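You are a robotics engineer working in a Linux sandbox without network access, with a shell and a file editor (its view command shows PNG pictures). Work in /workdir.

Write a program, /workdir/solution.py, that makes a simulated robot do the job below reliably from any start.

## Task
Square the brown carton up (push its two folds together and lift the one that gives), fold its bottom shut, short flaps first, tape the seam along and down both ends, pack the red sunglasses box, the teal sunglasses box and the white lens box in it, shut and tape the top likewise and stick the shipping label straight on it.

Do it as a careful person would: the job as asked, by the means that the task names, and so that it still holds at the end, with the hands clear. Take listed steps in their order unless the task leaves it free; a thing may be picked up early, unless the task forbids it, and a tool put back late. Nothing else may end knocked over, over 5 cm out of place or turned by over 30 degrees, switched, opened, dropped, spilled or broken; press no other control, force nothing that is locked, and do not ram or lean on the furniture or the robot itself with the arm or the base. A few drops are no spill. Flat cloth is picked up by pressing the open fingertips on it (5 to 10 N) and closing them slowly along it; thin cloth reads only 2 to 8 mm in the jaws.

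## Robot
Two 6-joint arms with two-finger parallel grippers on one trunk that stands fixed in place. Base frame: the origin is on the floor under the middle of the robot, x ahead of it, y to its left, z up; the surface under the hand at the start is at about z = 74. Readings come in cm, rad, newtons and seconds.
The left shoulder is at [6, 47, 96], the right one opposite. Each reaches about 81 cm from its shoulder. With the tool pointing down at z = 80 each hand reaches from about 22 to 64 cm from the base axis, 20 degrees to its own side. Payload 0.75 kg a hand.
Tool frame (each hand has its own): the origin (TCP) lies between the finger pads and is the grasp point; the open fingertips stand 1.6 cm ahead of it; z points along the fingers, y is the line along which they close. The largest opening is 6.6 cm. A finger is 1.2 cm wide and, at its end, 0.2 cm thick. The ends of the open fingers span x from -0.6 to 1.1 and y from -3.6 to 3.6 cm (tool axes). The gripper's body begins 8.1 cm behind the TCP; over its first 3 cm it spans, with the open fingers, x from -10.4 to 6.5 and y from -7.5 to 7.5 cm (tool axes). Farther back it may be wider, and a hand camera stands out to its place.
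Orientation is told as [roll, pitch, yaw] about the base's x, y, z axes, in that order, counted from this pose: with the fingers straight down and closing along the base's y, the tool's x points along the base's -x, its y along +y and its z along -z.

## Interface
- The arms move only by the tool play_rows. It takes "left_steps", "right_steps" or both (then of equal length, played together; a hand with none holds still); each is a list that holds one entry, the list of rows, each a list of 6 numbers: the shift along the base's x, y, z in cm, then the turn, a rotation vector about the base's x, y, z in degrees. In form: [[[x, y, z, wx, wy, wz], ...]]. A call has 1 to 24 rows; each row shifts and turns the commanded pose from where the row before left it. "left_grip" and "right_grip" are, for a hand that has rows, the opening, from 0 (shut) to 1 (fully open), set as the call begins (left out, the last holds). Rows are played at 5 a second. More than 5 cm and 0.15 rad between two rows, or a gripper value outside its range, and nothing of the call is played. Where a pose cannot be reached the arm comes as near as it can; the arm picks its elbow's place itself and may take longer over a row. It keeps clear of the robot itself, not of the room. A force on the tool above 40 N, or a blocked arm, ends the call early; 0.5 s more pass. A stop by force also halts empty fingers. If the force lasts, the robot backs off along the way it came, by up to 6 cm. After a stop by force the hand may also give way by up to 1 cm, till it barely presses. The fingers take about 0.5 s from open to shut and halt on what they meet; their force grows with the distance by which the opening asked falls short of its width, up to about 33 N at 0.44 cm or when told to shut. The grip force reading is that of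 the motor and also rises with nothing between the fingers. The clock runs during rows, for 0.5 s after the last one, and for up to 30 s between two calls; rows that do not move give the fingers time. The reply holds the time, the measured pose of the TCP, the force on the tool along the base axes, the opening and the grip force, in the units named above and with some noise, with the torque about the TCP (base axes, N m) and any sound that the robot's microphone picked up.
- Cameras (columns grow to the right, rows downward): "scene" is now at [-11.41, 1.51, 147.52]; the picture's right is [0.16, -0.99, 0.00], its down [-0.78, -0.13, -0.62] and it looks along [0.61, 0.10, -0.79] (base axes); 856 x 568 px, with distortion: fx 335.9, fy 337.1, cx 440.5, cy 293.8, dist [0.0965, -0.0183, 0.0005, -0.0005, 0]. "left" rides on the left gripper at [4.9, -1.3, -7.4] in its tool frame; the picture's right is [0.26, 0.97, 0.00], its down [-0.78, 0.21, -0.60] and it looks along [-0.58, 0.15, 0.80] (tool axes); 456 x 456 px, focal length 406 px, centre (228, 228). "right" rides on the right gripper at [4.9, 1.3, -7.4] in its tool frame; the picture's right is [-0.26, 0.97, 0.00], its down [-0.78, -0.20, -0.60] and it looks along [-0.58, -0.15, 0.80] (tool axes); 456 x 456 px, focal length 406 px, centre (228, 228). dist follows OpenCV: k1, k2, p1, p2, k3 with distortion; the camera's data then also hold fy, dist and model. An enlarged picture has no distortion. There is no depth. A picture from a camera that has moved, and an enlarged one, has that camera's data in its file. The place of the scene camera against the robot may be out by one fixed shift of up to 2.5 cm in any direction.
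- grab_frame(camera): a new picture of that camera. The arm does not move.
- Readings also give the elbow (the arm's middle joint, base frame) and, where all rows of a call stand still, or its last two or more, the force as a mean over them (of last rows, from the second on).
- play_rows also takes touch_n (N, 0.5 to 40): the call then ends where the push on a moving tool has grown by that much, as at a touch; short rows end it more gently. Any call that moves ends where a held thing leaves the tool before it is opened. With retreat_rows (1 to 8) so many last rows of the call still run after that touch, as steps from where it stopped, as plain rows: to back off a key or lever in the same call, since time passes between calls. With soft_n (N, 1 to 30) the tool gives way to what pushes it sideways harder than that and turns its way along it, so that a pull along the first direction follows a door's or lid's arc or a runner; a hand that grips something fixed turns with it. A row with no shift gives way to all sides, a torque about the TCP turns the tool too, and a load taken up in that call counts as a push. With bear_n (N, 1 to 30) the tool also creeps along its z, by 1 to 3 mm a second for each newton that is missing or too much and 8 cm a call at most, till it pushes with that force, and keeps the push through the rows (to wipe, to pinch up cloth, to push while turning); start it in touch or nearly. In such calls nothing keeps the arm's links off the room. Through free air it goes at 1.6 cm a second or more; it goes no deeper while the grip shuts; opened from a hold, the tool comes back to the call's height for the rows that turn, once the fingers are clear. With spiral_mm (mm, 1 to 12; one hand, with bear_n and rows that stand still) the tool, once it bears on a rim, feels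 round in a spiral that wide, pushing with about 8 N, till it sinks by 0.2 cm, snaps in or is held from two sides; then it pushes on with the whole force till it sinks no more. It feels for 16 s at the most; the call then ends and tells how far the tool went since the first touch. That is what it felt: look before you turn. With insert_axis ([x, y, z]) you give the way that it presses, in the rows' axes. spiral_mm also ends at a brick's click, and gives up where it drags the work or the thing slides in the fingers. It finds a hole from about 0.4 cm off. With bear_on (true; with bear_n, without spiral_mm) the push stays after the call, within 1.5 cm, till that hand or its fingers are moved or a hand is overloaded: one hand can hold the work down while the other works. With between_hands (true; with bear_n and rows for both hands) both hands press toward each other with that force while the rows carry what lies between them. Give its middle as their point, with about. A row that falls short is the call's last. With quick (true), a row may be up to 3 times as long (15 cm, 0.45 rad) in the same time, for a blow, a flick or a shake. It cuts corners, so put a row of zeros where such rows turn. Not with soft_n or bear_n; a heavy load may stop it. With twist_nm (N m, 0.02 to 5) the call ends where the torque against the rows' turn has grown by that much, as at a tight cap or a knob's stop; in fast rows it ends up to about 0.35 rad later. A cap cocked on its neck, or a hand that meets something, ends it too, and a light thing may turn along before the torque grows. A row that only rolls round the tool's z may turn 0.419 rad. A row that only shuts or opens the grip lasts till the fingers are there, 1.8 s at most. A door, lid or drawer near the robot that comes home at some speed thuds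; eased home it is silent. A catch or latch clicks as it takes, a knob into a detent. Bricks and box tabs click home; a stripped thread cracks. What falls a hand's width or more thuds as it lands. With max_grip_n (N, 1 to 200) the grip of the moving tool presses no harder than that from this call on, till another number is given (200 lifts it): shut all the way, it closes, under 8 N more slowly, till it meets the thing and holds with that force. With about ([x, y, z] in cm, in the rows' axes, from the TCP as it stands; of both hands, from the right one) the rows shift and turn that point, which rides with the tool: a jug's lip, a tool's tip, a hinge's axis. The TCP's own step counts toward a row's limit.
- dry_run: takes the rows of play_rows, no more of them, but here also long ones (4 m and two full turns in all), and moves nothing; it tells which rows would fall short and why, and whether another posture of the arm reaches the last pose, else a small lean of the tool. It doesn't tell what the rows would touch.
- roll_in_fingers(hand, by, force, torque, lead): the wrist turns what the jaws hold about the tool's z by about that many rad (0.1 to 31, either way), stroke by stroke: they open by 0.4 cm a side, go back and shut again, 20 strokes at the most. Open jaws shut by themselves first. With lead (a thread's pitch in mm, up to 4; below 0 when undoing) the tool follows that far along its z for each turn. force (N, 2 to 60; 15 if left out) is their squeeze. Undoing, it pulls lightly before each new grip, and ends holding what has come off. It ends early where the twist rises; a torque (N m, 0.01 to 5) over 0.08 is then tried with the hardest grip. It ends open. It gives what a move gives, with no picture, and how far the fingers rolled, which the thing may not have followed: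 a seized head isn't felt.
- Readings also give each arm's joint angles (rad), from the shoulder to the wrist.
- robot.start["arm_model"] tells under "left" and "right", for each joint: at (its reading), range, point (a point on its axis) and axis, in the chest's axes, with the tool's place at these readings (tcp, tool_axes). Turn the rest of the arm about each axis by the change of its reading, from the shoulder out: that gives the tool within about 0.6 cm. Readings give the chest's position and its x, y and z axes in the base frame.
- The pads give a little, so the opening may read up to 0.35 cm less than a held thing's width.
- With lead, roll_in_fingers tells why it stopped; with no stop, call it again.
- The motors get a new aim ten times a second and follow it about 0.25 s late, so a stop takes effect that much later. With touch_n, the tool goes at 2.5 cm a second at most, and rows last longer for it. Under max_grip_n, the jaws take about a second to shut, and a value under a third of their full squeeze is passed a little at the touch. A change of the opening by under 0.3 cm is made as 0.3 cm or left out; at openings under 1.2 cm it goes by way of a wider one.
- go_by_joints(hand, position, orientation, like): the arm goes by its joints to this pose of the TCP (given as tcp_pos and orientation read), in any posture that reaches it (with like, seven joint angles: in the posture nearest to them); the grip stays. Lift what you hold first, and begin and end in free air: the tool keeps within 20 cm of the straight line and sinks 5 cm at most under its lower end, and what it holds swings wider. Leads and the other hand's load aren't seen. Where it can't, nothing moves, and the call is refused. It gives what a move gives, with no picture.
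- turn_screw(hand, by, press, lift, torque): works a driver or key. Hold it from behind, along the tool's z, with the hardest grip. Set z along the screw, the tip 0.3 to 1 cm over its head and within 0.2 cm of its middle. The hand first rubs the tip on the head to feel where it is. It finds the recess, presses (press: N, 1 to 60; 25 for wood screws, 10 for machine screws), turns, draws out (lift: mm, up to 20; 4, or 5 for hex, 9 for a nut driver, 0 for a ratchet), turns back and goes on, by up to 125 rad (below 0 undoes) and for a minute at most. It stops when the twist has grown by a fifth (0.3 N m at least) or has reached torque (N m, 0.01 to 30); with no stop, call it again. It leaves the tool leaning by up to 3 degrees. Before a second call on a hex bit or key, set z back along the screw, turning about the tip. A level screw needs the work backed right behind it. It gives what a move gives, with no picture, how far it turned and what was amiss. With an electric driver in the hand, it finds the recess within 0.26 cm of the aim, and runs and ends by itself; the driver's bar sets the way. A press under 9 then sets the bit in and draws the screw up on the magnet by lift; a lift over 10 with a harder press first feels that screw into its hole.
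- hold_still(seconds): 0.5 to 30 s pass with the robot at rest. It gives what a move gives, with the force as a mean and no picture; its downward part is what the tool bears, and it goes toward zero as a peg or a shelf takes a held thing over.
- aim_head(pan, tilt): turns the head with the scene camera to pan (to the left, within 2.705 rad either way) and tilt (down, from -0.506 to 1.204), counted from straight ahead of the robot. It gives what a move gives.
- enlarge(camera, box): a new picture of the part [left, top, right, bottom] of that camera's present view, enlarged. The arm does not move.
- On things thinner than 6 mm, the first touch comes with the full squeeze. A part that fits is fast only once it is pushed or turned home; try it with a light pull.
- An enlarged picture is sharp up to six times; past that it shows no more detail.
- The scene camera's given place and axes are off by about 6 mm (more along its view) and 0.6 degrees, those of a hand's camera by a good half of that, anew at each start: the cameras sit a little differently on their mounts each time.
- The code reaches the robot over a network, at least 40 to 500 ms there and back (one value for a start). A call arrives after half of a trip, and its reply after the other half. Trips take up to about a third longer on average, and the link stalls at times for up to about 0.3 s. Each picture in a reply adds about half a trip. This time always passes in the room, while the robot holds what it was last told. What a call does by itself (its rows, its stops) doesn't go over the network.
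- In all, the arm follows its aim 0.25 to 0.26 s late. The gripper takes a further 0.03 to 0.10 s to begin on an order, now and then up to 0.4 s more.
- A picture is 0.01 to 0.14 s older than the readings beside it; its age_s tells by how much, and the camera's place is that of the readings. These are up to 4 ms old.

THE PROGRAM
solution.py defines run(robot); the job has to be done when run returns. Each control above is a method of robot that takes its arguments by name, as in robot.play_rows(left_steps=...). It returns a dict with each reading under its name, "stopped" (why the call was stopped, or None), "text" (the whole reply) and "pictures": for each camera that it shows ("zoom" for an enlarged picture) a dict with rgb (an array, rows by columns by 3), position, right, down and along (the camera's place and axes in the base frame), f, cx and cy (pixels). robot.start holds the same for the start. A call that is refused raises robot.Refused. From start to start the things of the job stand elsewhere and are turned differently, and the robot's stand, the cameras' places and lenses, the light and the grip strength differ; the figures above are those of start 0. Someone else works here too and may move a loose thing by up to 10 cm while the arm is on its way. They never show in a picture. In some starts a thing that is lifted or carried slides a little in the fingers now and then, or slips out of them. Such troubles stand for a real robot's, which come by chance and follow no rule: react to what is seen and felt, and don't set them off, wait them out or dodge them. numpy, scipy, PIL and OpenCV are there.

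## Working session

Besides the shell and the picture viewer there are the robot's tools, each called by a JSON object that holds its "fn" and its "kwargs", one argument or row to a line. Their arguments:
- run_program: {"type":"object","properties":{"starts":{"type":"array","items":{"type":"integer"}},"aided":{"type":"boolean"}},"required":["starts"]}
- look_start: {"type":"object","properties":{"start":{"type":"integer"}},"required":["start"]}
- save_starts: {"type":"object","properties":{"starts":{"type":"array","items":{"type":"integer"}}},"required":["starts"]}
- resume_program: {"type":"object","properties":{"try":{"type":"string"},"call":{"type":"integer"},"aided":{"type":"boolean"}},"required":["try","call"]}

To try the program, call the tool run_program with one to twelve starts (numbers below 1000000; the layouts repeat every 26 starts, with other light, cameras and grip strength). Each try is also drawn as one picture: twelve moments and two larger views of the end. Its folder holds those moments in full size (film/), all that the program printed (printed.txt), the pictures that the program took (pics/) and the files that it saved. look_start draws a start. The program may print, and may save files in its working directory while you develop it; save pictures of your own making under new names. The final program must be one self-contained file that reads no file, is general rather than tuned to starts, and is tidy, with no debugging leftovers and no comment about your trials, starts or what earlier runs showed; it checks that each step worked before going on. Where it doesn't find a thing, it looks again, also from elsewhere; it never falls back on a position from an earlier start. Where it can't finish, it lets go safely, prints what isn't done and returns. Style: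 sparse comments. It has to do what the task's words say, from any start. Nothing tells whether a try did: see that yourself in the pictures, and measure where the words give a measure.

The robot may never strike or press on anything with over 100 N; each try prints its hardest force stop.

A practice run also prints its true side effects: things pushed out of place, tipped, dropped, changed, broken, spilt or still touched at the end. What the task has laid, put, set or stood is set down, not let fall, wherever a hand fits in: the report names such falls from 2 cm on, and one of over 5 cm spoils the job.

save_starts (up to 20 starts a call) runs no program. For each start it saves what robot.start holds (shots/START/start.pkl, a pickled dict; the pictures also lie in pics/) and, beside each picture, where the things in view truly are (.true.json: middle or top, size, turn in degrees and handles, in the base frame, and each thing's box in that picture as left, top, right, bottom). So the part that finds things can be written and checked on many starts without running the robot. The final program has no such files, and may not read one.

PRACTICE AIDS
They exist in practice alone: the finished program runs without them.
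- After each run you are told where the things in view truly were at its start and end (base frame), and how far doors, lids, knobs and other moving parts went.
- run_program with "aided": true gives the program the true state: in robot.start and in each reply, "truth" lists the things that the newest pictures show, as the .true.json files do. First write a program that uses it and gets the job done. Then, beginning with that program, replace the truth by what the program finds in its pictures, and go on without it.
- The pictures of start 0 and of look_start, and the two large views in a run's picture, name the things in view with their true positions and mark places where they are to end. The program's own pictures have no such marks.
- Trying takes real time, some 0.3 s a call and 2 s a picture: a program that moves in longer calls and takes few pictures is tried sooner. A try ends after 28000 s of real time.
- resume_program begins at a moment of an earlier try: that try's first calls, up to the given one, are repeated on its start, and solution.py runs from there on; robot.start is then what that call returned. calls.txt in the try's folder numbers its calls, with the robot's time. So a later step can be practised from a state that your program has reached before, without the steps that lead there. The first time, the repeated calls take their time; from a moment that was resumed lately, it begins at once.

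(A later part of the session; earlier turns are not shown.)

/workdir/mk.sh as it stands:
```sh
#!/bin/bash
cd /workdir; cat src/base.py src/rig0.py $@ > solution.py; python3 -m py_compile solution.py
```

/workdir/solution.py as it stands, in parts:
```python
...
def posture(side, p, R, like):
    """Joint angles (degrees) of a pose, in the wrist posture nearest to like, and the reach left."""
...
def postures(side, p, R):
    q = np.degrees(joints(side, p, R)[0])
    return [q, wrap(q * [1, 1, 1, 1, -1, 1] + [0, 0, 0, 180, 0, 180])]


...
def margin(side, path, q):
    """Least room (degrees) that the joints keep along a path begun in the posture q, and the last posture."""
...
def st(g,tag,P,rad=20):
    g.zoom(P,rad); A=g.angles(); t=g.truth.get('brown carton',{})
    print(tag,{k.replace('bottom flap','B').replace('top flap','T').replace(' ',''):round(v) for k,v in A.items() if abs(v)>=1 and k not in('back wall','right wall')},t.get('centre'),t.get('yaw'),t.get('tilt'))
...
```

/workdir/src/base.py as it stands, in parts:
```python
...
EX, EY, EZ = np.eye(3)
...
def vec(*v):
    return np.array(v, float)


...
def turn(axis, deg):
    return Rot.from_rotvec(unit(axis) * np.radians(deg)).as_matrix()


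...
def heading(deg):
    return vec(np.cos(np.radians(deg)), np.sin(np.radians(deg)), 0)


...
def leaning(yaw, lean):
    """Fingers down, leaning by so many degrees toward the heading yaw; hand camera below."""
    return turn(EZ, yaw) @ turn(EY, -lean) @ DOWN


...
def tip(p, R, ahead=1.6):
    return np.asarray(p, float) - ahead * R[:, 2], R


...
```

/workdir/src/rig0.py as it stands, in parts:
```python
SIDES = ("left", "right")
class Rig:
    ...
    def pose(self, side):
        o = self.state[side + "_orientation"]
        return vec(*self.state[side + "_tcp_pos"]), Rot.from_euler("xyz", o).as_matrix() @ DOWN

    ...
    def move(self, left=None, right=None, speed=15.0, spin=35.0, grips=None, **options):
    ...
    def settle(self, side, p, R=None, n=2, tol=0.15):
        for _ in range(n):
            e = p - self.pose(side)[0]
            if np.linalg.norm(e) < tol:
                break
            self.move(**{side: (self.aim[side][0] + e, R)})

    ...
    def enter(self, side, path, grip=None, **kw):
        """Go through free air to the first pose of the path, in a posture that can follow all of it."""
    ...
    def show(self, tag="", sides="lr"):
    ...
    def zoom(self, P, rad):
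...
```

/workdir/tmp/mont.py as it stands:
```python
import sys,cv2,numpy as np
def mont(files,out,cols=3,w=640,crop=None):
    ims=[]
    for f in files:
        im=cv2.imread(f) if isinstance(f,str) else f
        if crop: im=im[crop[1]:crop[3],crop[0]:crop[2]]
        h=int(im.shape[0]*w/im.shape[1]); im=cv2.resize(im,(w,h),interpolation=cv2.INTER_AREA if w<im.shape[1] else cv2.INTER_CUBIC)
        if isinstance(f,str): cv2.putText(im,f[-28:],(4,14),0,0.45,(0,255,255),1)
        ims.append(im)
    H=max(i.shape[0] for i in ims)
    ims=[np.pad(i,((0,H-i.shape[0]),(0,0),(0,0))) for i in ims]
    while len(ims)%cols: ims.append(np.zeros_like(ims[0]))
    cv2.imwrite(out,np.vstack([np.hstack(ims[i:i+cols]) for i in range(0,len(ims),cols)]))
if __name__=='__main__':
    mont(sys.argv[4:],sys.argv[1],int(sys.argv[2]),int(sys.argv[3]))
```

```bash
cd /workdir; cat src/rig0.py; cat exp/e6.py; cat exp/e8.py; cat exp/gunlib.py; cat sh.sh; cat tmp/dev.py
```

```text
SIDES = ("left", "right")


class Rig:
    def __init__(self, robot):
        self.robot = robot
        self.state = robot.start
        self.aim = {s: self.pose(s) for s in SIDES}

    def pose(self, side):
        o = self.state[side + "_orientation"]
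        return vec(*self.state[side + "_tcp_pos"]), Rot.from_euler("xyz", o).as_matrix() @ DOWN

    def force(self, side):
        return vec(*self.state[side + "_wrist_force"])

    def gap(self, side):
        return self.state[side + "_finger_gap"]

    def move(self, left=None, right=None, speed=15.0, spin=35.0, grips=None, **options):
        paths = {s: p if isinstance(p, list) else [p] for s, p in zip(SIDES, (left, right)) if p is not None}
        rows = {s: [] for s in paths}
        at = dict(self.aim)
        for k in range(max(map(len, paths.values()))):
            legs = {}
            for s, path in paths.items():
                p, R = path[min(k, len(path) - 1)]
                R = at[s][1] if R is None else R
                legs[s] = np.r_[p - at[s][0], rotvec(R @ at[s][1].T)]
                at[s] = (np.array(p, float), R)
            need = max(max(np.linalg.norm(d[:3]) / speed, np.linalg.norm(d[3:]) / spin) for d in legs.values())
            n = max(1, int(np.ceil(need * 5 - 1e-6)))
            for s, d in legs.items():
                rows[s] += [(d / n).tolist()] * n
        total = len(next(iter(rows.values())))
        for i in range(0, total, 24):
            args = {s + "_steps": [r[i:i + 24]] for s, r in rows.items()}
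            args.update({s + "_grip": g for s, g in (grips or {}).items()})
            self.state = self.robot.play_rows(**args, **options)
            if self.state["stopped"] or "out of reach" in self.state["text"]:
                for s in paths:
                    self.aim[s] = self.pose(s)
                return self.state["stopped"] or "reach"
        self.aim.update({s: at[s] for s in paths})
        return None

    def settle(self, side, p, R=None, n=2, tol=0.15):
        for _ in range(n):
            e = p - self.pose(side)[0]
            if np.linalg.norm(e) < tol:
                break
            self.move(**{side: (self.aim[side][0] + e, R)})

    def hop(self, side, p, R, like=None):
        o = Rot.from_matrix(R @ DOWN).as_euler("xyz")
        kw = {} if like is None else {"like": list(like)}
        self.state = self.robot.go_by_joints(hand=side, position=list(map(float, p)), orientation=o.tolist(), **kw)
        self.aim[side] = (np.array(p, float), R)

    def q(self, side):
        q = np.degrees(np.delete(self.state[side + "_joint angles"], 2))
        return q * [-1, 1, 1, 1, 1, -1] if side == "left" else q

    def enter(self, side, path, grip=None, **kw):
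        """Go through free air to the first pose of the path, in a posture that can follow all of it."""
        direct, _ = margin(side, [self.aim[side]] + path, self.q(side))
        options = [(margin(side, path, q)[0], list(q)) for q in postures(side, *path[0])]
        best, q = max(options)
        if direct >= min(best, 15) - 3:
            return self.move(**{side: path[0]}, grips=None if grip is None else {side: grip}, **kw)
        print("   hop", side, "direct %.0f" % direct, "options", [round(o[0]) for o in options])
        s = -1 if side == "left" else 1
        self.hop(side, *path[0], like=np.radians([s * q[0], q[1], 0, q[2], q[3], q[4], s * q[5]]).tolist())
        if grip is not None:
            self.move(**{side: path[0]}, grips={side: grip})

    def wait(self, t):
        self.state = self.robot.hold_still(seconds=t)

    def show(self, tag="", sides="lr"):
        out = "%s t=%.0f" % (tag, self.state["clock"])
        for s in SIDES:
            if s[0] not in sides:
                continue
            p, R = self.pose(s)
            out += " | %s p%s e%s r%s F%s g%.2f q%s" % (s[0], np.round(p, 1), np.round(p - self.aim[s][0], 2), np.round(rotvec(R @ self.aim[s][1].T), 1), self.force(s), self.gap(s), np.round(np.degrees(self.state[s+'_joint angles'][4:])))
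        print(out, *[l for l in self.state["text"].split("\n") if not l.startswith(("left_", "right_", "clock", "chest", "head pan", "left joints", "right joints", "stops so far"))])

    def zoom(self, P, rad):
        if not hasattr(self, "cam"):
            self.cam = self.robot.grab_frame(camera="scene")["pictures"]["scene"]
        c = self.cam
        d = np.array(P) - c["position"]
        z = d @ c["along"]
        x, y = d @ c["right"] / z, d @ c["down"] / z
        q = x * x + y * y
        k = 1 + c["dist"][0] * q + c["dist"][1] * q * q
        u, v, r = c["cx"] + c["f"] * x * k, c["cy"] + c["f"] * y * k, rad * c["f"] / z
        r = self.robot.enlarge(camera="scene", box=[int(max(0, u - 1.5 * r)), int(max(0, v - r)), int(min(856, u + 1.5 * r)), int(min(568, v + r))])
        self.truth = {t["name"]: t for t in r.get("truth", [])}
        return r["pictures"]["zoom"]

    def angles(self):
        T = {t["name"]: t for t in self.state.get("truth", [])}
        return {n.replace("brown carton ", ""): t["now"] for n, t in T.items() if "now" in t}
np.set_printoptions(suppress=True, precision=2, linewidth=200)


def st(g,tag,P,rad=20):
    g.zoom(P,rad); A=g.angles(); t=g.truth.get('brown carton',{})
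    print(tag,{k.replace('bottom flap','B').replace('top flap','T').replace(' ',''):round(v) for k,v in A.items() if abs(v)>=1 and k not in('back wall','right wall')},t.get('centre'),t.get('yaw'),t.get('tilt'))
def run(robot):
    g=Rig(robot)
    C=vec(36.1,-19.7,74); yaw=-96; a=heading(yaw); b=heading(yaw+90)
    Lf=C-12.2*a; H=C+12*a+.4*EZ
    RL=leaning(yaw,20)@turn(EZ,180); RR=leaning(yaw+180,20)
    g.move(left=(vec(36,10,100),leaning(60,0)),right=tip(H+20*a+14*EZ,RR),grips={'left':0,'right':0})
    g.move(left=tip(Lf-1.5*a+14*EZ,RL)); g.show('over')
    g.move(left=tip(Lf-1.5*a+.2*EZ,RL),right=tip(H+19*a-.2*EZ,RR),speed=8); g.show('down')
    g.move(left=tip(Lf+.2*a+.2*EZ,RL),right=tip(H+16*a-.2*EZ,RR),speed=3); g.show('push')
    g.zoom(C+8*a,18); print(g.angles())
    def arc(t,r=15.6): return tip(H+r*(np.cos(np.radians(t))*a+np.sin(np.radians(t))*EZ),leaning(yaw+180,np.interp(t,[10,40],[20,50])))
    for ts in [(5,10),(20,30),(40,50,60),(70,80)]:
        g.move(right=[arc(t) for t in ts],speed=5); g.show('arc%d'%ts[-1])
        g.zoom(C+8*a+6*EZ,18); print(g.angles().get('left wall'))
    g.move(right=tip(H+14*EZ+15*a,leaning(yaw+180,50)),speed=5); g.zoom(C+8*a+6*EZ,18); print(g.angles())
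    g.wait(10); g.zoom(C+8*a+6*EZ,18); print(g.angles())
def run(robot):
    g=Rig(robot)
    C=vec(49.9,-6,74); yaw=-90; a=heading(yaw); b=heading(yaw+90)
    Lf=C-12.2*a; H=C+12*a+.4*EZ
    RL=leaning(yaw,20)@turn(EZ,180); RR=leaning(yaw+180,20)
    g.enter('right',[tip(H+20*a+14*EZ,RR)],0); g.enter('left',[tip(Lf-1.5*a+14*EZ,RL)],0)
    g.move(left=tip(Lf-1.5*a+.1*EZ,RL),right=tip(H+19*a-.4*EZ,RR),speed=8)
    g.move(left=tip(Lf+1.0*a+.1*EZ,RL),right=tip(H+15.2*a-.4*EZ,RR),speed=3); g.show('push')
    def arc(t,r=None): return tip(H+(r or np.interp(t,[0,30],[15.2,16]))*(np.cos(np.radians(t))*a+np.sin(np.radians(t))*EZ),leaning(yaw+180,np.interp(t,[10,40],[20,50])))
    g.move(right=[arc(t) for t in (5,10,20,30,40)],speed=5); st(g,'40',C+8*a+6*EZ); g.show()
    g.move(left=tip(Lf+.1*EZ,leaning(yaw,35)@turn(EZ,180))); g.show('lean','l')
    g.move(right=[arc(t) for t in (50,60,70,80,90)],speed=5); st(g,'90',C+8*a+6*EZ); g.show()
    g.move(right=[arc(t,16.3) for t in (80,70,60,50,40,30,20,15)],speed=8); st(g,'15',C+8*a+6*EZ)
    g.move(right=(g.aim['right'][0]+4*a+4*EZ,None),left=(g.aim['left'][0]-1.5*a,None)); 
    g.move(right=(vec(35,-30,95),leaning(20,20)),left=(g.aim['left'][0]-2*a+18*EZ,None),grips={'right':1}); st(g,'rest',C+8*a+6*EZ)
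    t=g.truth['brown carton back bottom flap']; F=vec(*t['centre']); print(t)
    P=F-6*a-1.8*b
    def plan(k):
        R=leaning(0,55)@turn(EZ,k)
        return [(P-6*b+10*EZ,R),(P-5*b+.5*EZ,R),(P+.5*EZ,R),(P+3.5*EZ+1*b,R),(P+14*EZ+3*b,R),(vec(45,-15,102),leaning(0,0)@turn(EZ,k))]
    W=roomiest('right',[plan(90),plan(-90)])
    g.enter('right',W); g.show('pre','r')
    g.move(right=W[1:3],speed=6); g.show('in','r'); st(g,'in',C+8*a+6*EZ)
    g.move(right=W[3],speed=3,grips={'right':0},max_grip_n=15); g.show('pinch','r'); st(g,'pinch',C+8*a+6*EZ)
    g.move(right=W[4],speed=8); st(g,'lift',C+8*a+6*EZ)
    g.move(right=W[5],speed=8); g.show('hang','r'); st(g,'hang',vec(42,-12,88))
GRIP_P=vec(-4.2,-1.7,-0.8); GRIP_R=leaning(0,42); ROLLER=vec(14.2,-5.1,0)
def gun_axes(travel,elev):
    X=heading(travel); c,s=np.cos(np.radians(elev)),np.sin(np.radians(elev))
    return np.column_stack([-(X*c+EZ*s),EZ*c-X*s,np.cross(EZ,X)])
def gun_pose(roller,travel,elev):
    A=gun_axes(travel,elev)
    return np.array(roller,float)+A@(GRIP_P-ROLLER),A@GRIP_R
def roller_of(g):
    p,R=g.pose('right'); A=R@GRIP_R.T
    return p+A@(ROLLER-GRIP_P)
def take_gun(g,G,yaw):
    A=turn(EZ,yaw); H=G+A@GRIP_P; R=A@GRIP_R
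    g.move(right=(H+10*EZ,R),grips={'right':.65}); g.move(right=(H,None),speed=6); g.settle('right',H); g.show('at','r')
    g.move(right=(g.aim['right'][0],None),grips={'right':0})
    g.move(right=(H+20*EZ,None),speed=8); g.show('up','r')
def gun_truth(g):
    t={x['name']:x for x in g.state.get('truth',[])}.get('red tape gun') or g.truth.get('red tape gun')
    if not t: return None
    c=vec(*t['centre']); h=vec(*t['handles'][0]); A0=g.pose('right')[1]@GRIP_R.T
    def res(w):
        A=from_rotvec(w)@A0
        return np.r_[(A@vec(-9.4,-1.75,0)+c-h)/.05,wrap(azimuth(A[:,0])-t['yaw'])*np.hypot(*A[:2,0])/.4,(np.degrees(np.arccos(A[2,2]))-t['tilt'])/.4,w/20]
    w=least_squares(res,np.zeros(3)).x; A=from_rotvec(w)@A0
    print('   gun err(gunframe)',A0.T@w,'roller',c+A@ROLLER,'read',roller_of(g),'axis',A[:,2],'M',g.state['right_moment'])
    return c,A
#!/bin/bash
# sh.sh pattern cols width [run]
cd /workdir; d=${4:+$(ls -d runs/$4*|tail -1)}; d=${d:-$(ls -d runs/*|tail -1)}
python3 tmp/mont.py tmp/m.png $2 $3 $(ls $d/pics/*.png | grep -v /000_ | grep -E "$1")
import sys,json,glob,os; sys.path[:0]=['/workdir/src','/workdir/tmp']
from base import *
from mont import mont
np.set_printoptions(suppress=True,precision=2,linewidth=200)
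def load(f):
    p={k:(np.array(v) if isinstance(v,list) else v) for k,v in json.load(open(f[:-4]+'.json')).items()}
    p['rgb']=cv2.imread(f)[...,::-1].copy(); return p
def ortho(p,o,a,b,sa,sb,step,lines=1):
    im=sample(p,grid(np.array(o,float),a,b,sa,sb,step))[...,::-1].copy()
    ov=im.copy()
    if lines:
        for s in np.arange(np.ceil(sa[0]),sa[1],lines):
            u=int(round((s-sa[0])/step)); cv2.line(ov,(u,0),(u,im.shape[0]),(255,255,0) if s%5==0 else (255,255,255),1)
            if s%5==0: cv2.putText(im,'%d'%s,(u+2,12),0,.45,(255,0,0),1);cv2.putText(ov,'%d'%s,(u+2,12),0,.45,(255,0,0),1)
        for s in np.arange(np.ceil(sb[0]),sb[1],lines):
            u=int(round((s-sb[0])/step)); cv2.line(ov,(0,u),(im.shape[1],u),(255,255,0) if s%5==0 else (255,255,255),1)
            if s%5==0: cv2.putText(im,'%d'%s,(2,u-2),0,.45,(255,0,0),1);cv2.putText(ov,'%d'%s,(2,u-2),0,.45,(255,0,0),1)
    return cv2.addWeighted(im,.7,ov,.3,0)
def last(): return sorted(glob.glob('/workdir/runs/*'))[-1]
```

View /workdir/start0/pics/000_scene.png

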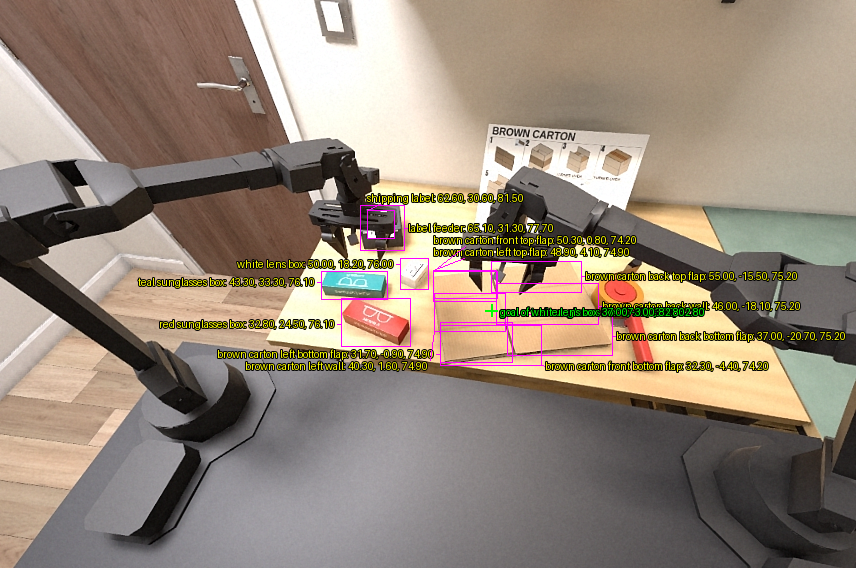

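```bash
cd /workdir; ls runs/011_start3 runs/011_start3/pics runs/011_start3/film; cat runs/011_start3/printed.txt | cut -c1-400; cat runs/014_start5/printed.txt | cut -c1-400; cat shots/3/pics/000_scene.true.json | head -150
```

```text
runs/011_start3:
calls.txt
film
film.png
pics
printed.txt
solution.py

runs/011_start3/film:
00_0s.png
01_5s.png
02_5s.png
03_9s.png
04_9s.png
05_15s.png
06_15s.png
07_20s.png
08_20s.png
09_31s.png
10_31s.png
11_31s.png

runs/011_start3/pics:
000_left.json
000_left.png
000_right.json
000_right.png
000_scene.json
000_scene.png
006_scene.json
006_scene.png
007_zoom.json
007_zoom.png
009_zoom.json
009_zoom.png
011_zoom.json
011_zoom.png
014_zoom.json
014_zoom.png
016_zoom.json
016_zoom.png
019_zoom.json
019_zoom.png
022_zoom.json
022_zoom.png
over t=5 | l p[37.6 -5.  89.8] e[0.   0.48 0.25] r[ 2.1 -0.4  0.1] F[-3.1  4.5 -0.1] g0.00 q[ 12.  71. 136.] | r p[ 32.4 -52.   90.5] e[-0.27  0.07  0.64] r[0.9 1.2 0.1] F[-3.   2.2  0.2] g0.00 q[  21.   65. -119.]
down t=8 | l p[37.6 -5.3 76.5] e[0.04 0.19 0.77] r[ 1.4 -0.8  0.4] F[ 0.4 -0.8  1.7] g0.00 q[ 14.  53. 132.] | r p[ 32.8 -51.2  76.6] e[-0.04 -0.08  0.87] r[1.  0.7 0.2] F[ 0.7 -0.4  1.2] g0.00 q[  33.   38. -136.]
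push t=9 | l p[38.5 -5.5 75.8] e[1.1  1.68 0.07] r[ 2.9 -0.8  1.1] F[-5.3 21.   6.5] g0.00 q[ 13.  56. 134.] | r p[ 33.1 -49.3  76.1] e[ 0.   -1.25  0.4 ] r[-0.   0.7 -0.4] F[ -0.9 -18.    0.2] g0.00 q[  35.   35. -134.]
{'left wall': 2.0, 'back wall': 177.9, 'left bottom flap': 0.0, 'left top flap': 0.0, 'back top flap': 0.0, 'back bottom flap': 0.0, 'front bottom flap': 0.0, 'front top flap': 0.0}
arc10 t=11 | l p[38.7 -5.4 75.8] e[1.29 1.81 0.05] r[ 3.  -0.8  1.2] F[-2.2 21.6  6.6] g0.00 q[ 13.  56. 134.] | r p[ 33.2 -48.9  78.7] e[-0.01 -1.41  0.06] r[-0.2  0.7 -1. ] F[ -0.7 -19.6   0.2] g0.00 q[  32.   38. -127.]
10.6
arc30 t=13 | l p[38.9 -5.3 75.8] e[1.45 1.92 0.05] r[ 3.2 -0.8  1.4] F[-3.4 22.   8.4] g0.00 q[ 12.  56. 134.] | r p[ 33.2 -47.1  83.6] e[-0.14 -1.05  0.22] r[-0.5  0.7 -0.6] F[ -3.5 -19.1   8.1] g0.00 q[  44.   59. -142.]
30.9
arc60 t=15 | l p[38.9 -5.3 75.8] e[1.47 1.92 0.06] r[ 3.2 -0.8  1.4] F[-1.8 18.   7.6] g0.00 q[ 12.  57. 134.] | r p[ 34.3 -41.1  89.6] e[ 0.38 -0.49  0.69] r[ 1.1  0.7 -0.5] F[ 1.4 -8.8  9. ] g0.00 q[  54.   69. -137.]
61.8
arc80 t=17 | l p[38.9 -5.3 75.8] e[1.48 1.89 0.05] r[ 3.  -0.8  1.4] F[-1.8 21.6  4.2] g0.00 q[ 12.  56. 134.] | r p[ 34.9 -36.3  91.6] e[ 0.48 -0.75  0.78] r[ 0.8  0.4 -0.7] F[ -1.3 -15.   13.7] g0.00 q[  58.   65. -129.]
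79.7
{'left wall': 18.6, 'left bottom flap': 0.0, 'left top flap': 0.0, 'back wall': 161.4, 'right wall': 18.6, 'front bottom flap': 0.0, 'front top flap': 0.0, 'back top flap': 0.0, 'right top flap': -0.0, 'back bottom flap': 0.0}
{'left wall': 18.6, 'left bottom flap': 0.0, 'left top flap': 0.0, 'back wall': 161.4, 'front bottom flap': 0.0, 'front top flap': 0.0, 'back top flap': 0.0, 'right bottom flap': -0.0, 'back bottom flap': 0.0}
push t=12 | l p[50.4  7.1 75.3] e[ 0.51  1.38 -0.34] r[2.5 0.3 0.7] F[-6.6 13.5  5. ] g0.00 q[ 17.  56. 120.] | r p[ 49.5 -35.5  76.1] e[-0.39 -1.77  0.61] r[ 0.3  2.1 -0.6] F[ -4.6 -11.5   4.4] g0.00 q[  28.   48. -102.]
40 {'leftwall': 2} [50.9, -5.0, 76.8] -91.0 13
 t=16 | l p[50.9  7.6 75.3] e[ 0.99  1.9  -0.34] r[2.8 0.2 1.1] F[-5.9 16.9 11.7] g0.00 q[ 17.  56. 120.] | r p[ 50.3 -34.4  85. ] e[ 0.42 -2.97 -0.71] r[-1.4  1.9 -1.5] F[  3.6 -22.9   3.4] g0.00 q[  55.   67. -122.]
lean t=18 | l p[50.7  8.3 75. ] e[ 0.8   1.17 -0.43] r[ 2.3 -0.2  1.1] F[3.5 7.5 7.3] g0.00 q[41. 44. 96.]
90 {'leftwall': 2} [51.5, -4.1, 78.0] -89.0 19
 t=21 | l p[50.9  8.7 75. ] e[ 0.98  1.62 -0.39] r[ 2.2 -0.1  1.2] F[ 0.4 -0.4 -0.2] g0.00 q[41. 44. 95.] | r p[ 52.  -32.7  89.3] e[0. 0. 0.] r[0. 0. 0.] F[ 1.1 -0.1  0.6] g0.00 q[  56.   66. -113.] stopped in row 10 (right hand): the arm was blocked (hand on something outside); the commanded pose is now the measured one
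15 {'leftwall': 2} [52.6, -2.5, 78.2] -89.0 20
rest {'leftwall': 2} [52.6, -3.3, 74.2] -90.0 0
{'name': 'brown carton back bottom flap', 'centre': [43.3, -20.3, 75.1], 'handles': [[39.9, -24.3, 75.1]], 'moves': 'turns', 'axis': [0.01, -1.0, 0.0], 'pivot': [47.6, -20.3, 75.2], 'now': 0.4, 'shut_open': [90.0, 0.0]}
pre t=32 | r p[ 35.4 -14.9  85.4] e[-0.13 -0.57  0.31] r[-0.9  0.1  0.2] F[-1.2 -2.3  0.8] g6.55 q[-83.  50.  44.]
in t=34 | r p[ 36.  -14.7  78. ] e[0. 0. 0.] r[0. 0. 0.] F[-12.5 -15.6  25.1] g6.34 q[-95.  50.  58.] stopped in row 9 (right hand): the force on the tool passed its limit at 56 N (the readings are from after the stop); the commanded pose is now the measured one
in {'leftwall': 2} [52.6, -3.3, 74.2] -90.0 0
pinch t=38 | r p[ 42.5 -14.4  78.9] e[-0.02 -0.05  0.32] r[ 0.5  0.1 -0.3] F[-1.4 -2.9  1.9] g1.30 q[-96.  45.  52.]
pinch {'leftwall': 2} [52.6, -3.3, 74.2] -90.0 0
lift {'leftwall': 2} [52.6, -3.3, 74.2] -90.0 0
hang t=43 | r p[ 45.1 -14.8 101.9] e[ 0.12  0.23 -0.06] r[-0.3  0.1 -1.4] F[-5.1 -4.3 -2.9] g0.00 q[ -0.  97. -49.]
hang {'leftwall': 2} [52.6, -3.3, 74.2] -90.0 0
{"time_s": 0.0, "things": [{"name": "brown carton", "centre": [36.1, -19.7, 74.2], "size": [24.0, 10.1, 0.4], "yaw": -96.0, "tilt": 0, "foot_top_z": [74.0, 74.3]}, {"name": "red sunglasses box", "centre": [41.6, 1.4, 76.1], "size": [16.0, 5.4, 4.2], "yaw": -11.0, "tilt": 0, "foot_top_z": [74.0, 78.2], "box": [408, 291, 448, 363]}, {"name": "brown carton inside", "top": [31.7, -19.2, 82.8], "size": [22.8, 15.8], "yaw": -96.0}, {"name": "teal sunglasses box", "centre": [32.8, 22.2, 76.1], "size": [16.0, 5.4, 4.2], "yaw": 84.0, "tilt": 0, "foot_top_z": [74.0, 78.2], "box": [281, 338, 370, 380]}, {"name": "white lens box", "centre": [60.5, -5.2, 76.0], "size": [7.0, 5.0, 4.0], "yaw":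 81.0, "tilt": 0, "foot_top_z": [74.0, 78.0], "box": [443, 252, 474, 279]}, {"name": "shipping label", "centre": [50.1, 18.3, 81.5], "size": [7.6, 11.4, 0.0], "yaw": -101.0, "tilt": 0, "foot_top_z": [81.4, 81.6], "box": [330, 259, 379, 301]}, {"name": "brown carton left wall", "centre": [36.5, -16.2, 74.9], "moves": "turns", "axis": [-0.99, 0.11, 0.0], "pivot": [35.6, -24.6, 75.0], "now": 2.0, "shut_open": [90.0, 0.0], "box": [468, 328, 552, 374]}, {"name": "brown carton left top flap", "centre": [45.4, -17.2, 74.9], "handles": [[48.9, -17.6, 74.9]], "moves": "turns", "axis": [0.11, 0.99, -0.03], "pivot": [41.1, -16.7, 74.9], "now": 0.0, "shut_open": [90.0, 0.0], "box": [474, 299, 548, 335]}, {"name": "brown carton left bottom flap", "centre": [27.6, -15.2, 74.9], "handles": [[23.8, -17.5, 75.0]], "moves": "turns", "axis": [-0.11, -0.99, 0.03], "pivot": [31.9, -15.7, 74.9], "now": 0.0, "shut_open": [90.0, 0.0], "box": [467, 365, 554, 413]}, {"name": "brown carton front top flap", "centre": [45.4, -20.7, 74.2], "handles": [[48.9, -21.1, 74.2]], "moves": "turns", "axis": [-0.11, -0.99, 0.0], "pivot": [41.1, -20.2, 74.2], "now": 0.0, "shut_open": [90.0, 0.0], "box": [476, 299, 551, 335]}, {"name": "brown carton front bottom flap", "centre": [26.8, -18.6, 74.2], "handles": [[23.8, -14.4, 74.2]], "moves": "turns", "axis": [0.11, 0.99, 0.0], "pivot": [31.1, -19.1, 74.2], "now": 0.0, "shut_open": [90.0, 0.0], "box": [467, 377, 577, 419]}, {"name": "brown carton back wall", "centre": [34.2, -36.6, 75.2], "moves": "turns", "axis": [-0.99, 0.11, 0.0], "pivot": [32.9, -48.5, 75.0], "now": 178.0, "shut_open": [90.0, 0.0], "box": [549, 334, 680, 392]}, {"name": "brown carton back top flap", "centre": [43.6, -37.6, 75.2], "handles": [[47.0, -38.0, 75.2]], "moves": "turns", "axis": [0.11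, 0.99, 0.0], "pivot": [39.3, -37.1, 75.2], "now": 0.0, "shut_open": [90.0, 0.0], "box": [549, 304, 665, 347]}, {"name": "brown carton back bottom flap", "centre": [24.9, -35.5, 75.2], "handles": [[21.0, -39.0, 75.2]], "moves": "turns", "axis": [-0.11, -0.99, 0.0], "pivot": [29.2, -36.0, 75.2], "now": 0.0, "shut_open": [90.0, 0.0], "box": [553, 375, 688, 424]}, {"name": "label feeder", "centre": [52.7, 17.8, 77.7], "size": [12.0, 11.8, 7.5], "yaw": -101.0, "tilt": 0, "foot_top_z": [74.0, 81.5], "box": [326, 251, 394, 311]}, {"name": "carton leaflet", "centre": [76.3, -23.7, 87.3], "size": [42.0, 19.3, 26.5], "yaw": -88.0, "tilt": 0, "foot_top_z": [74.0, 100.5], "box": [447, 127, 629, 255]}]}
```

```bash
cd /workdir; ls runs/014_start5/pics | grep png; python3 tmp/mont.py tmp/m.png 2 800 runs/011_start3/pics/007_zoom.png runs/011_start3/pics/011_zoom.png $(ls runs/014_start5/pics/*zoom.png | head -2)
```

```text
000_left.png
000_right.png
000_scene.png
008_scene.png
009_zoom.png
012_zoom.png
015_zoom.png
018_zoom.png
022_zoom.png
025_zoom.png
027_zoom.png
030_zoom.png
```

View /workdir/tmp/m.png

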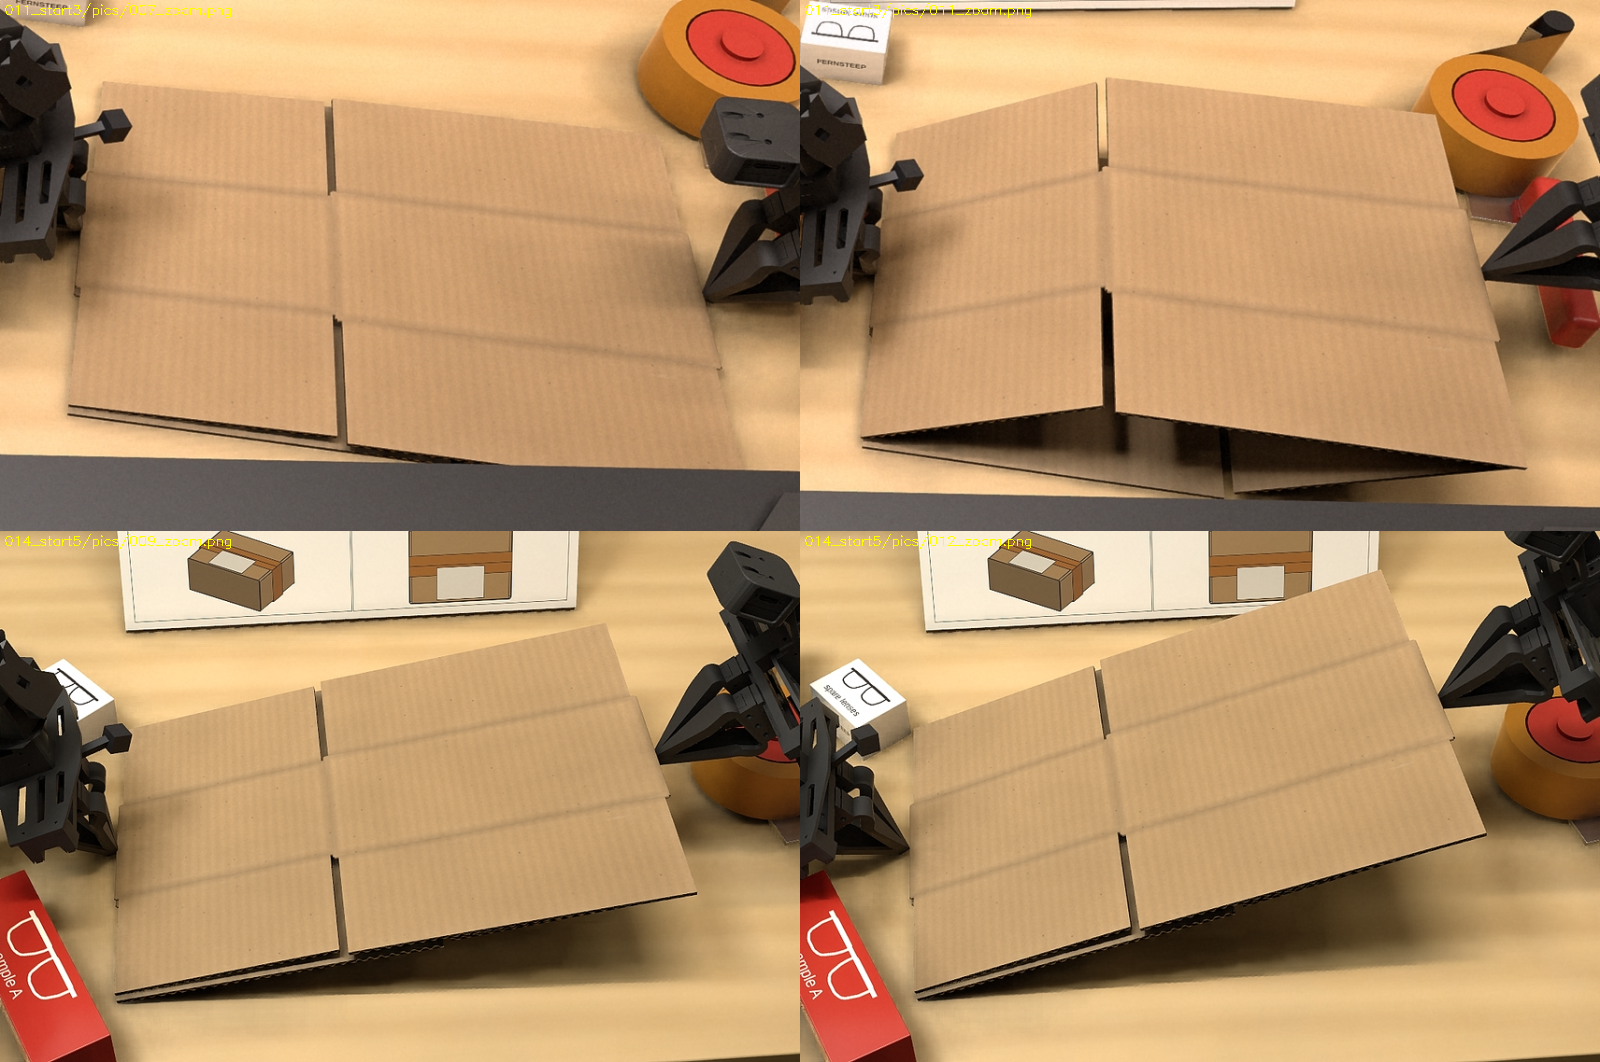

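```bash
cd /workdir; cat > exp/e9.py <<'EOF'
def carton(g):
    T={t['name']:t for t in g.state['truth']}; t=T['brown carton']
    return vec(*t['centre']),t['yaw'],t['tilt'],T.get('brown carton left wall',{}).get('now')
def run(robot):
    g=Rig(robot)
    C,yaw,_,_=carton(g); C[2]=74; a=heading(yaw)
    Lf=C-12.2*a; Rf=C+29*a
    RL=leaning(yaw,20)@turn(EZ,180); RR=leaning(yaw+180,20)
    g.enter('right',[tip(Rf+2.5*a+14*EZ,RR)],0); g.enter('left',[tip(Lf-2*a+14*EZ,RL)],0)
    g.move(left=tip(Lf-2*a+2*EZ,RL),right=tip(Rf+2.5*a+2*EZ,RR),speed=10)
    z0={}
    for s in SIDES:
        print(g.move(**{s:(g.aim[s][0]-4*EZ,None)},speed=1.5,touch_n=5)); g.show('touch',s[0]); z0[s]=g.pose(s)[0][2]
    g.zoom(C+8*a,18)
    for hl,hr in [(0,0),(0,.5),(0,.8),(0,1.1),(.3,0),(.3,.8)]:
        C,yaw,_,_=carton(g); C[2]=74; a=heading(yaw); Lf=C-12.2*a; Rf=C+29*a
        PL=tip(Lf-.8*a,RL)[0]; PL[2]=z0['left']+hl; PR=tip(Rf+1.2*a,RR)[0]; PR[2]=z0['right']+hr
        g.move(left=(PL,RL),right=(PR,RR),speed=4); g.settle('left',PL,n=3,tol=.08); g.settle('right',PR,n=3,tol=.08); g.show('set')
        g.move(left=(g.aim['left'][0]+2.4*a,None),right=(g.aim['right'][0]-2.8*a,None),speed=3); g.show('push'); print(hl,hr,carton(g))
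        g.move(right=(g.aim['right'][0]+2*EZ-.1*a,None),speed=3); g.show('lift'); print(hl,hr,carton(g))
        g.move(right=(g.aim['right'][0]+2*EZ-.3*a,None),speed=3); print(hl,hr,carton(g))
        if carton(g)[3]>5: break
        g.move(right=(g.aim['right'][0]-4*EZ+.4*a,None),speed=3)
        g.move(left=(g.aim['left'][0]-2.8*a,None),right=(g.aim['right'][0]+3.2*a,None),speed=3)
    g.zoom(C+8*a,18)
EOF
./mk.sh exp/e9.py
```

```text
(no output)
```

{"fn": "run_program", "kwargs": {
  "starts": [5],
  "aided": true
}}

```text
start 5: the program ran to its end; ended at 27 s after 16 calls; force stops 0; side effects: parcel is still touched; parcel right is still touched; parcel back is still touched; parcel left is still touched; picture: runs/015_start5/film.png
truly, at the start (base frame, cm): brown carton middle [49.9, -6.0, 74.2], turned -90.0 degrees; red sunglasses box middle [38.6, 12.4, 76.1], turned -156.0 degrees; brown carton inside top [45.4, -6.0, 82.8], turned -90.0 degrees; teal sunglasses box middle [40.8, 28.2, 76.1], turned 39.0 degrees; white lens box middle [66.0, 11.1, 76.0], turned -141.0 degrees; shipping label middle [65.9, 24.0, 81.5], turned -90.0 degrees; brown carton left bottom flap middle [40.9, -2.5, 74.9], turned to 0.0 degrees (shut 90.0, open 0.0); brown carton front bottom flap middle [40.5, -6.0, 74.2], turned to 0.0 degrees (shut 90.0, open 0.0); brown carton left wall middle [49.9, -2.5, 74.9], turned to 2.0 degrees (shut 90.0, open 0.0); brown carton back bottom flap middle [40.5, -23.0, 75.2], turned to 0.0 degrees (shut 90.0, open 0.0); brown carton right bottom flap middle [40.9, -26.5, 74.5], turned to -0.0 degrees (shut 90.0, open 0.0); label feeder middle [68.5, 24.0, 77.7], turned -90.0 degrees; brown carton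 back wall middle [49.9, -23.0, 75.2], turned to 178.0 degrees (shut 90.0, open 0.0); brown carton left top flap middle [58.9, -2.5, 74.9], turned to 0.0 degrees (shut 90.0, open 0.0); brown carton front top flap middle [59.3, -6.0, 74.2], turned to 0.0 degrees (shut 90.0, open 0.0); brown carton back top flap middle [59.3, -23.0, 75.2], turned to 0.0 degrees (shut 90.0, open 0.0)
truly, at the end (base frame, cm): brown carton middle [50.5, -6.4, 74.2], turned -92.0 degrees; red sunglasses box middle [38.6, 12.4, 76.1], turned -156.0 degrees; brown carton inside top [46.1, -6.2, 82.9], turned -92.0 degrees; teal sunglasses box middle [40.8, 28.2, 76.1], turned 39.0 degrees; white lens box middle [66.0, 11.1, 76.0], turned -141.0 degrees; shipping label middle [65.9, 24.0, 81.5], turned -90.0 degrees; brown carton right wall middle [49.7, -26.8, 75.8], turned to 11.0 degrees (shut 90.0, open 0.0); brown carton left wall middle [50.7, -2.7, 76.2], turned to 11.0 degrees (shut 90.0, open 0.0); red tape gun middle [52.3, -47.1, 76.9], turned 10.0 degrees; brown carton back wall middle [49.8, -23.1, 77.8], turned to 169.0 degrees (shut 90.0, open 0.0); brown carton right top flap middle [58.7, -27.1, 75.8], turned to -0.0 degrees (shut 90.0, open 0.0); brown carton left top flap middle [59.7, -3.1, 76.2], turned to 0.0 degrees (shut 90.0, open 0.0); brown carton left bottom flap middle [41.7, -2.3, 76.2], turned to 0.0 degrees (shut 90.0, open 0.0); brown carton right bottom flap middle [40.7, -26.4, 75.8], turned to -0.0 degrees (shut 90.0, open 0.0); brown carton back top flap middle [59.2, -23.4, 77.8], turned to 0.0 degrees (shut 90.0, open 0.0); brown carton back bottom flap middle [40.5, -22.7, 77.8], turned to 0.0 degrees (shut 90.0, open 0.0)
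truly, parts that move: brown carton left bottom flap turns from 90 (shut) to 0 (open) degrees: 0 at the start, 0 to 0 on the way, 0 at the end; brown carton front bottom flap turns from 90 (shut) to 0 (open) degrees: 0 at the start, 0 to 0 on the way, -0 at the end; brown carton left wall turns from 90 (shut) to 0 (open) degrees: 2 at the start, 2 to 11 on the way, 11 at the end; brown carton back bottom flap turns from 90 (shut) to 0 (open) degrees: 0 at the start, 0 to 0 on the way, 0 at the end; brown carton right bottom flap turns from 90 (shut) to 0 (open) degrees: -0 at the start, -0 to -0 on the way, -0 at the end; brown carton back wall turns from 90 (shut) to 0 (open) degrees: 178 at the start, 169 to 178 on the way, 169 at the end; brown carton left top flap turns from 90 (shut) to 0 (open) degrees: 0 at the start, 0 to 0 on the way, 0 at the end; brown carton front top flap turns from 90 (shut) to 0 (open) degrees: 0 at the start, 0 to 0 on the way, -0 at the end
stopped in row 10 (left hand): the force on the tool changed by as much as was asked; the commanded pose now lies on the row's line, as far along as the tool got
touch t=12 | l p[49.7  9.1 75.3] e[0. 0. 0.] r[0. 0. 0.] F[-2.1  1.1  1.5] g0.00 q[ 19.  52. 116.] stopped in row 10 (left hand): the force on the tool changed by as much as was asked; the commanded pose now lies on the row's line, as far along as the tool got
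stopped in row 12 (right hand): the force on the tool changed by as much as was asked; the commanded pose now lies on the row's line, as far along as the tool got
touch t=15 | r p[ 50.  -37.9  76.3] e[0. 0. 0.] r[0. 0. 0.] F[1.  0.9 3.3] g0.00 q[  28.   49. -108.] stopped in row 12 (right hand): the force on the tool changed by as much as was asked; the commanded pose now lies on the row's line, as far along as the tool got
set t=21 | l p[49.9  7.4 75.3] e[0.1  0.11 0.64] r[ 0.3 -0.5 -0.2] F[-3.   1.8  1.3] g0.00 q[ 20.  52. 116.] | r p[ 49.9 -36.7  76.4] e[-0.63 -0.15 -0.46] r[-0.2  1.7 -0.5] F[-2.6 -0.9 -1.2] g0.00 q[  27.   49. -103.]
push t=23 | l p[51.   6.5 75.3] e[1.17 1.58 0.63] r[ 1.2 -0.8  0.8] F[-7.5 18.5  6.7] g0.00 q[ 18.  55. 119.] | r p[ 50.4 -36.1  76.7] e[-0.13 -2.32 -0.15] r[-1.2  1.4 -1.7] F[ -2.9 -14.4   0. ] g0.00 q[  25.   48. -100.]
0 0 (array([50.6, -6.4, 74.2]), -92.0, 0, 2.2)
lift t=25 | l p[51.   6.5 75.3] e[1.21 1.58 0.63] r[ 1.2 -0.8  0.8] F[-7.2 16.4  6.7] g0.00 q[ 18.  55. 119.] | r p[ 49.9 -36.1  77.1] e[-0.59 -2.37 -1.7 ] r[-1.5  2.9 -1.8] F[  0.  -14.1  -2.5] g0.00 q[ 25.  50. -98.]
0 0 (array([50.5, -6.4, 74.2]), -92.0, 0, 3.7)
0 0 (array([50.5, -6.4, 74.2]), -92.0, 0, 10.9)
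```

```bash
cd /workdir
cat > exp/cart.py <<'EOF'
def carton(g):
    T={t['name']:t for t in g.state['truth']}; t=T['brown carton']
    return vec(*t['centre']),t['yaw'],t['tilt'],T.get('brown carton left wall',{}).get('now')
def diag(t): return np.sqrt(24**2+17**2+2*24*17*np.cos(np.radians(t)))
def elev(t): return np.degrees(np.arctan2(17*np.sin(np.radians(t)),24+17*np.cos(np.radians(t))))
def open_up(g,gap=0.0):
    C,yaw,_,_=carton(g); C[2]=74; a=heading(yaw)
    Lf=C-12.2*a; Rf=C+29*a
    RL=leaning(yaw,20)@turn(EZ,180); RR=leaning(yaw+180,20)
    g.enter('right',[tip(Rf+1.8*a+14*EZ,RR)],gap); g.enter('left',[tip(Lf-1.5*a+14*EZ,RL)],gap)
    g.move(left=tip(Lf-1.5*a+2*EZ,RL),right=tip(Rf+1.8*a+2*EZ,RR),speed=10)
    z0={}
    for s in SIDES:
        g.move(**{s:(g.aim[s][0]-4*EZ,None)},speed=1.5,touch_n=5); z0[s]=g.pose(s)[0][2]
    PL=tip(Lf-.8*a,RL)[0]; PL[2]=z0['left']+.1; PR=tip(Rf+1.2*a,RR)[0]; PR[2]=z0['right']+.5
    g.move(left=(PL,RL),right=(PR,RR),speed=4); g.settle('left',PL,n=3,tol=.08); g.settle('right',PR,n=3,tol=.08); g.show('set')
    g.move(left=(g.aim['left'][0]+2.2*a,None),right=(g.aim['right'][0]-2.6*a,None),speed=3); g.show('push'); print(carton(g))
    H=C+12*a+.4*EZ
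    def arc(t): return tip(H+np.interp(t,[10,45],[15.6,17])*(np.cos(np.radians(t))*a+np.sin(np.radians(t))*EZ),leaning(yaw+180,np.interp(t,[10,45],[20,45])))
    g.move(right=[arc(t) for t in (10,20)],speed=4); g.show('20'); print(carton(g))
    g.move(right=[arc(t) for t in (30,45,55)],left=[(g.aim['left'][0],None)]*2+[tip(Lf+.3*EZ,RL)],speed=5); g.show('55'); print(carton(g))
    return Lf+.3*EZ,yaw
def pair(mid,yaw,t,psi,leanL,leanR,roll=0):
    a=heading(yaw); u=np.cos(np.radians(psi))*a+np.sin(np.radians(psi))*EZ; d=diag(t)/2
    Q=turn(u,roll)
    return tip(mid-d*u,Q@leaning(yaw,leanL)@turn(EZ,180)),tip(mid+d*u,Q@leaning(yaw+180,leanR))
EOF
cat > exp/e10.py <<'EOF'
def run(robot):
    g=Rig(robot)
    Lf,yaw=open_up(g,.6); a=heading(yaw)
    def mid(t): return Lf+(24*a+17*(np.cos(np.radians(t))*a+np.sin(np.radians(t))*EZ))/2
    M=mid(55); st(g,'55',M,25)
    def go(tag,*ws):
        P=[pair(*w) for w in ws]
        for s,k in zip(SIDES,(0,1)): print('  margin',s,round(margin(s,[g.aim[s]]+[p[k] for p in P],g.q(s))[0]))
        g.move(left=[p[0] for p in P],right=[p[1] for p in P],speed=6,spin=20); g.show(tag); st(g,tag,ws[-1][0],25)
    M2=vec(43,M[1],90)
    go('level',(M+3*EZ,yaw,60,15,35,45),(M2,yaw,65,0,60,60))
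    M3=vec(43,-10,97)
    go('up',(M3,yaw,80,0,85,85))
    go('roll',*[(M3,yaw,80,0,85,85,r) for r in (-30,-60,-90)])
    M4=vec(43,-10,87.6)
    go('down',(M4,yaw,90,0,85,85,-90))
EOF
./mk.sh exp/cart.py exp/e10.py; python3 - <<'EOF'
import sys; sys.path.insert(0,'/workdir')
from solution import *
print(turn(heading(-90),-90)@vec(-1,0,0))
for k,s in enumerate(SIDES):
    P=[pair(*w)[k] for w in [(vec(50,-11,81),-90,55,22,20,45),(vec(43,-11,90),-90,65,0,60,60),(vec(43,-10,97),-90,80,0,85,85)]+[(vec(43,-10,97),-90,80,0,85,85,r) for r in (-30,-60,-90)]+[(vec(43,-10,87.6),-90,90,0,85,85,-90)]]
    q=postures(s,*P[0])[0]
    for p in P:
        q,sp=posture(s,*p,q); print(s,q.round(),round(sp))
EOF
```

```text
[-0.  0.  1.]
left [ -37.   57.   59.  -20.   54. -117.] 5
left [-31.  28. 100. -81.  49. -63.] 17
left [ -28.   29.  104. -106.   66.  -45.] 19
left [ -27.   31.  101. -104.   69.  -76.] 18
left [ -27.   32.  100. -104.   72. -106.] 17
left [ -27.   34.   99. -105.   74. -135.] 17
left [ -28.   48.   96. -109.   76. -124.] 16
right [   5.   28.   96.   52.   64. -112.] 16
right [  -0.   20.  115.   68.   69. -131.] 23
right [  -1.   23.  116.   86.   87. -138.] 23
right [  -1.   24.  114.   85.   89. -108.] 23
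right [ -1.  26. 112.  85.  91. -78.] 22
right [ -1.  28. 111.  86.  94. -49.] 22
right [  1.  43. 109.  87.  92. -62.] 21
```

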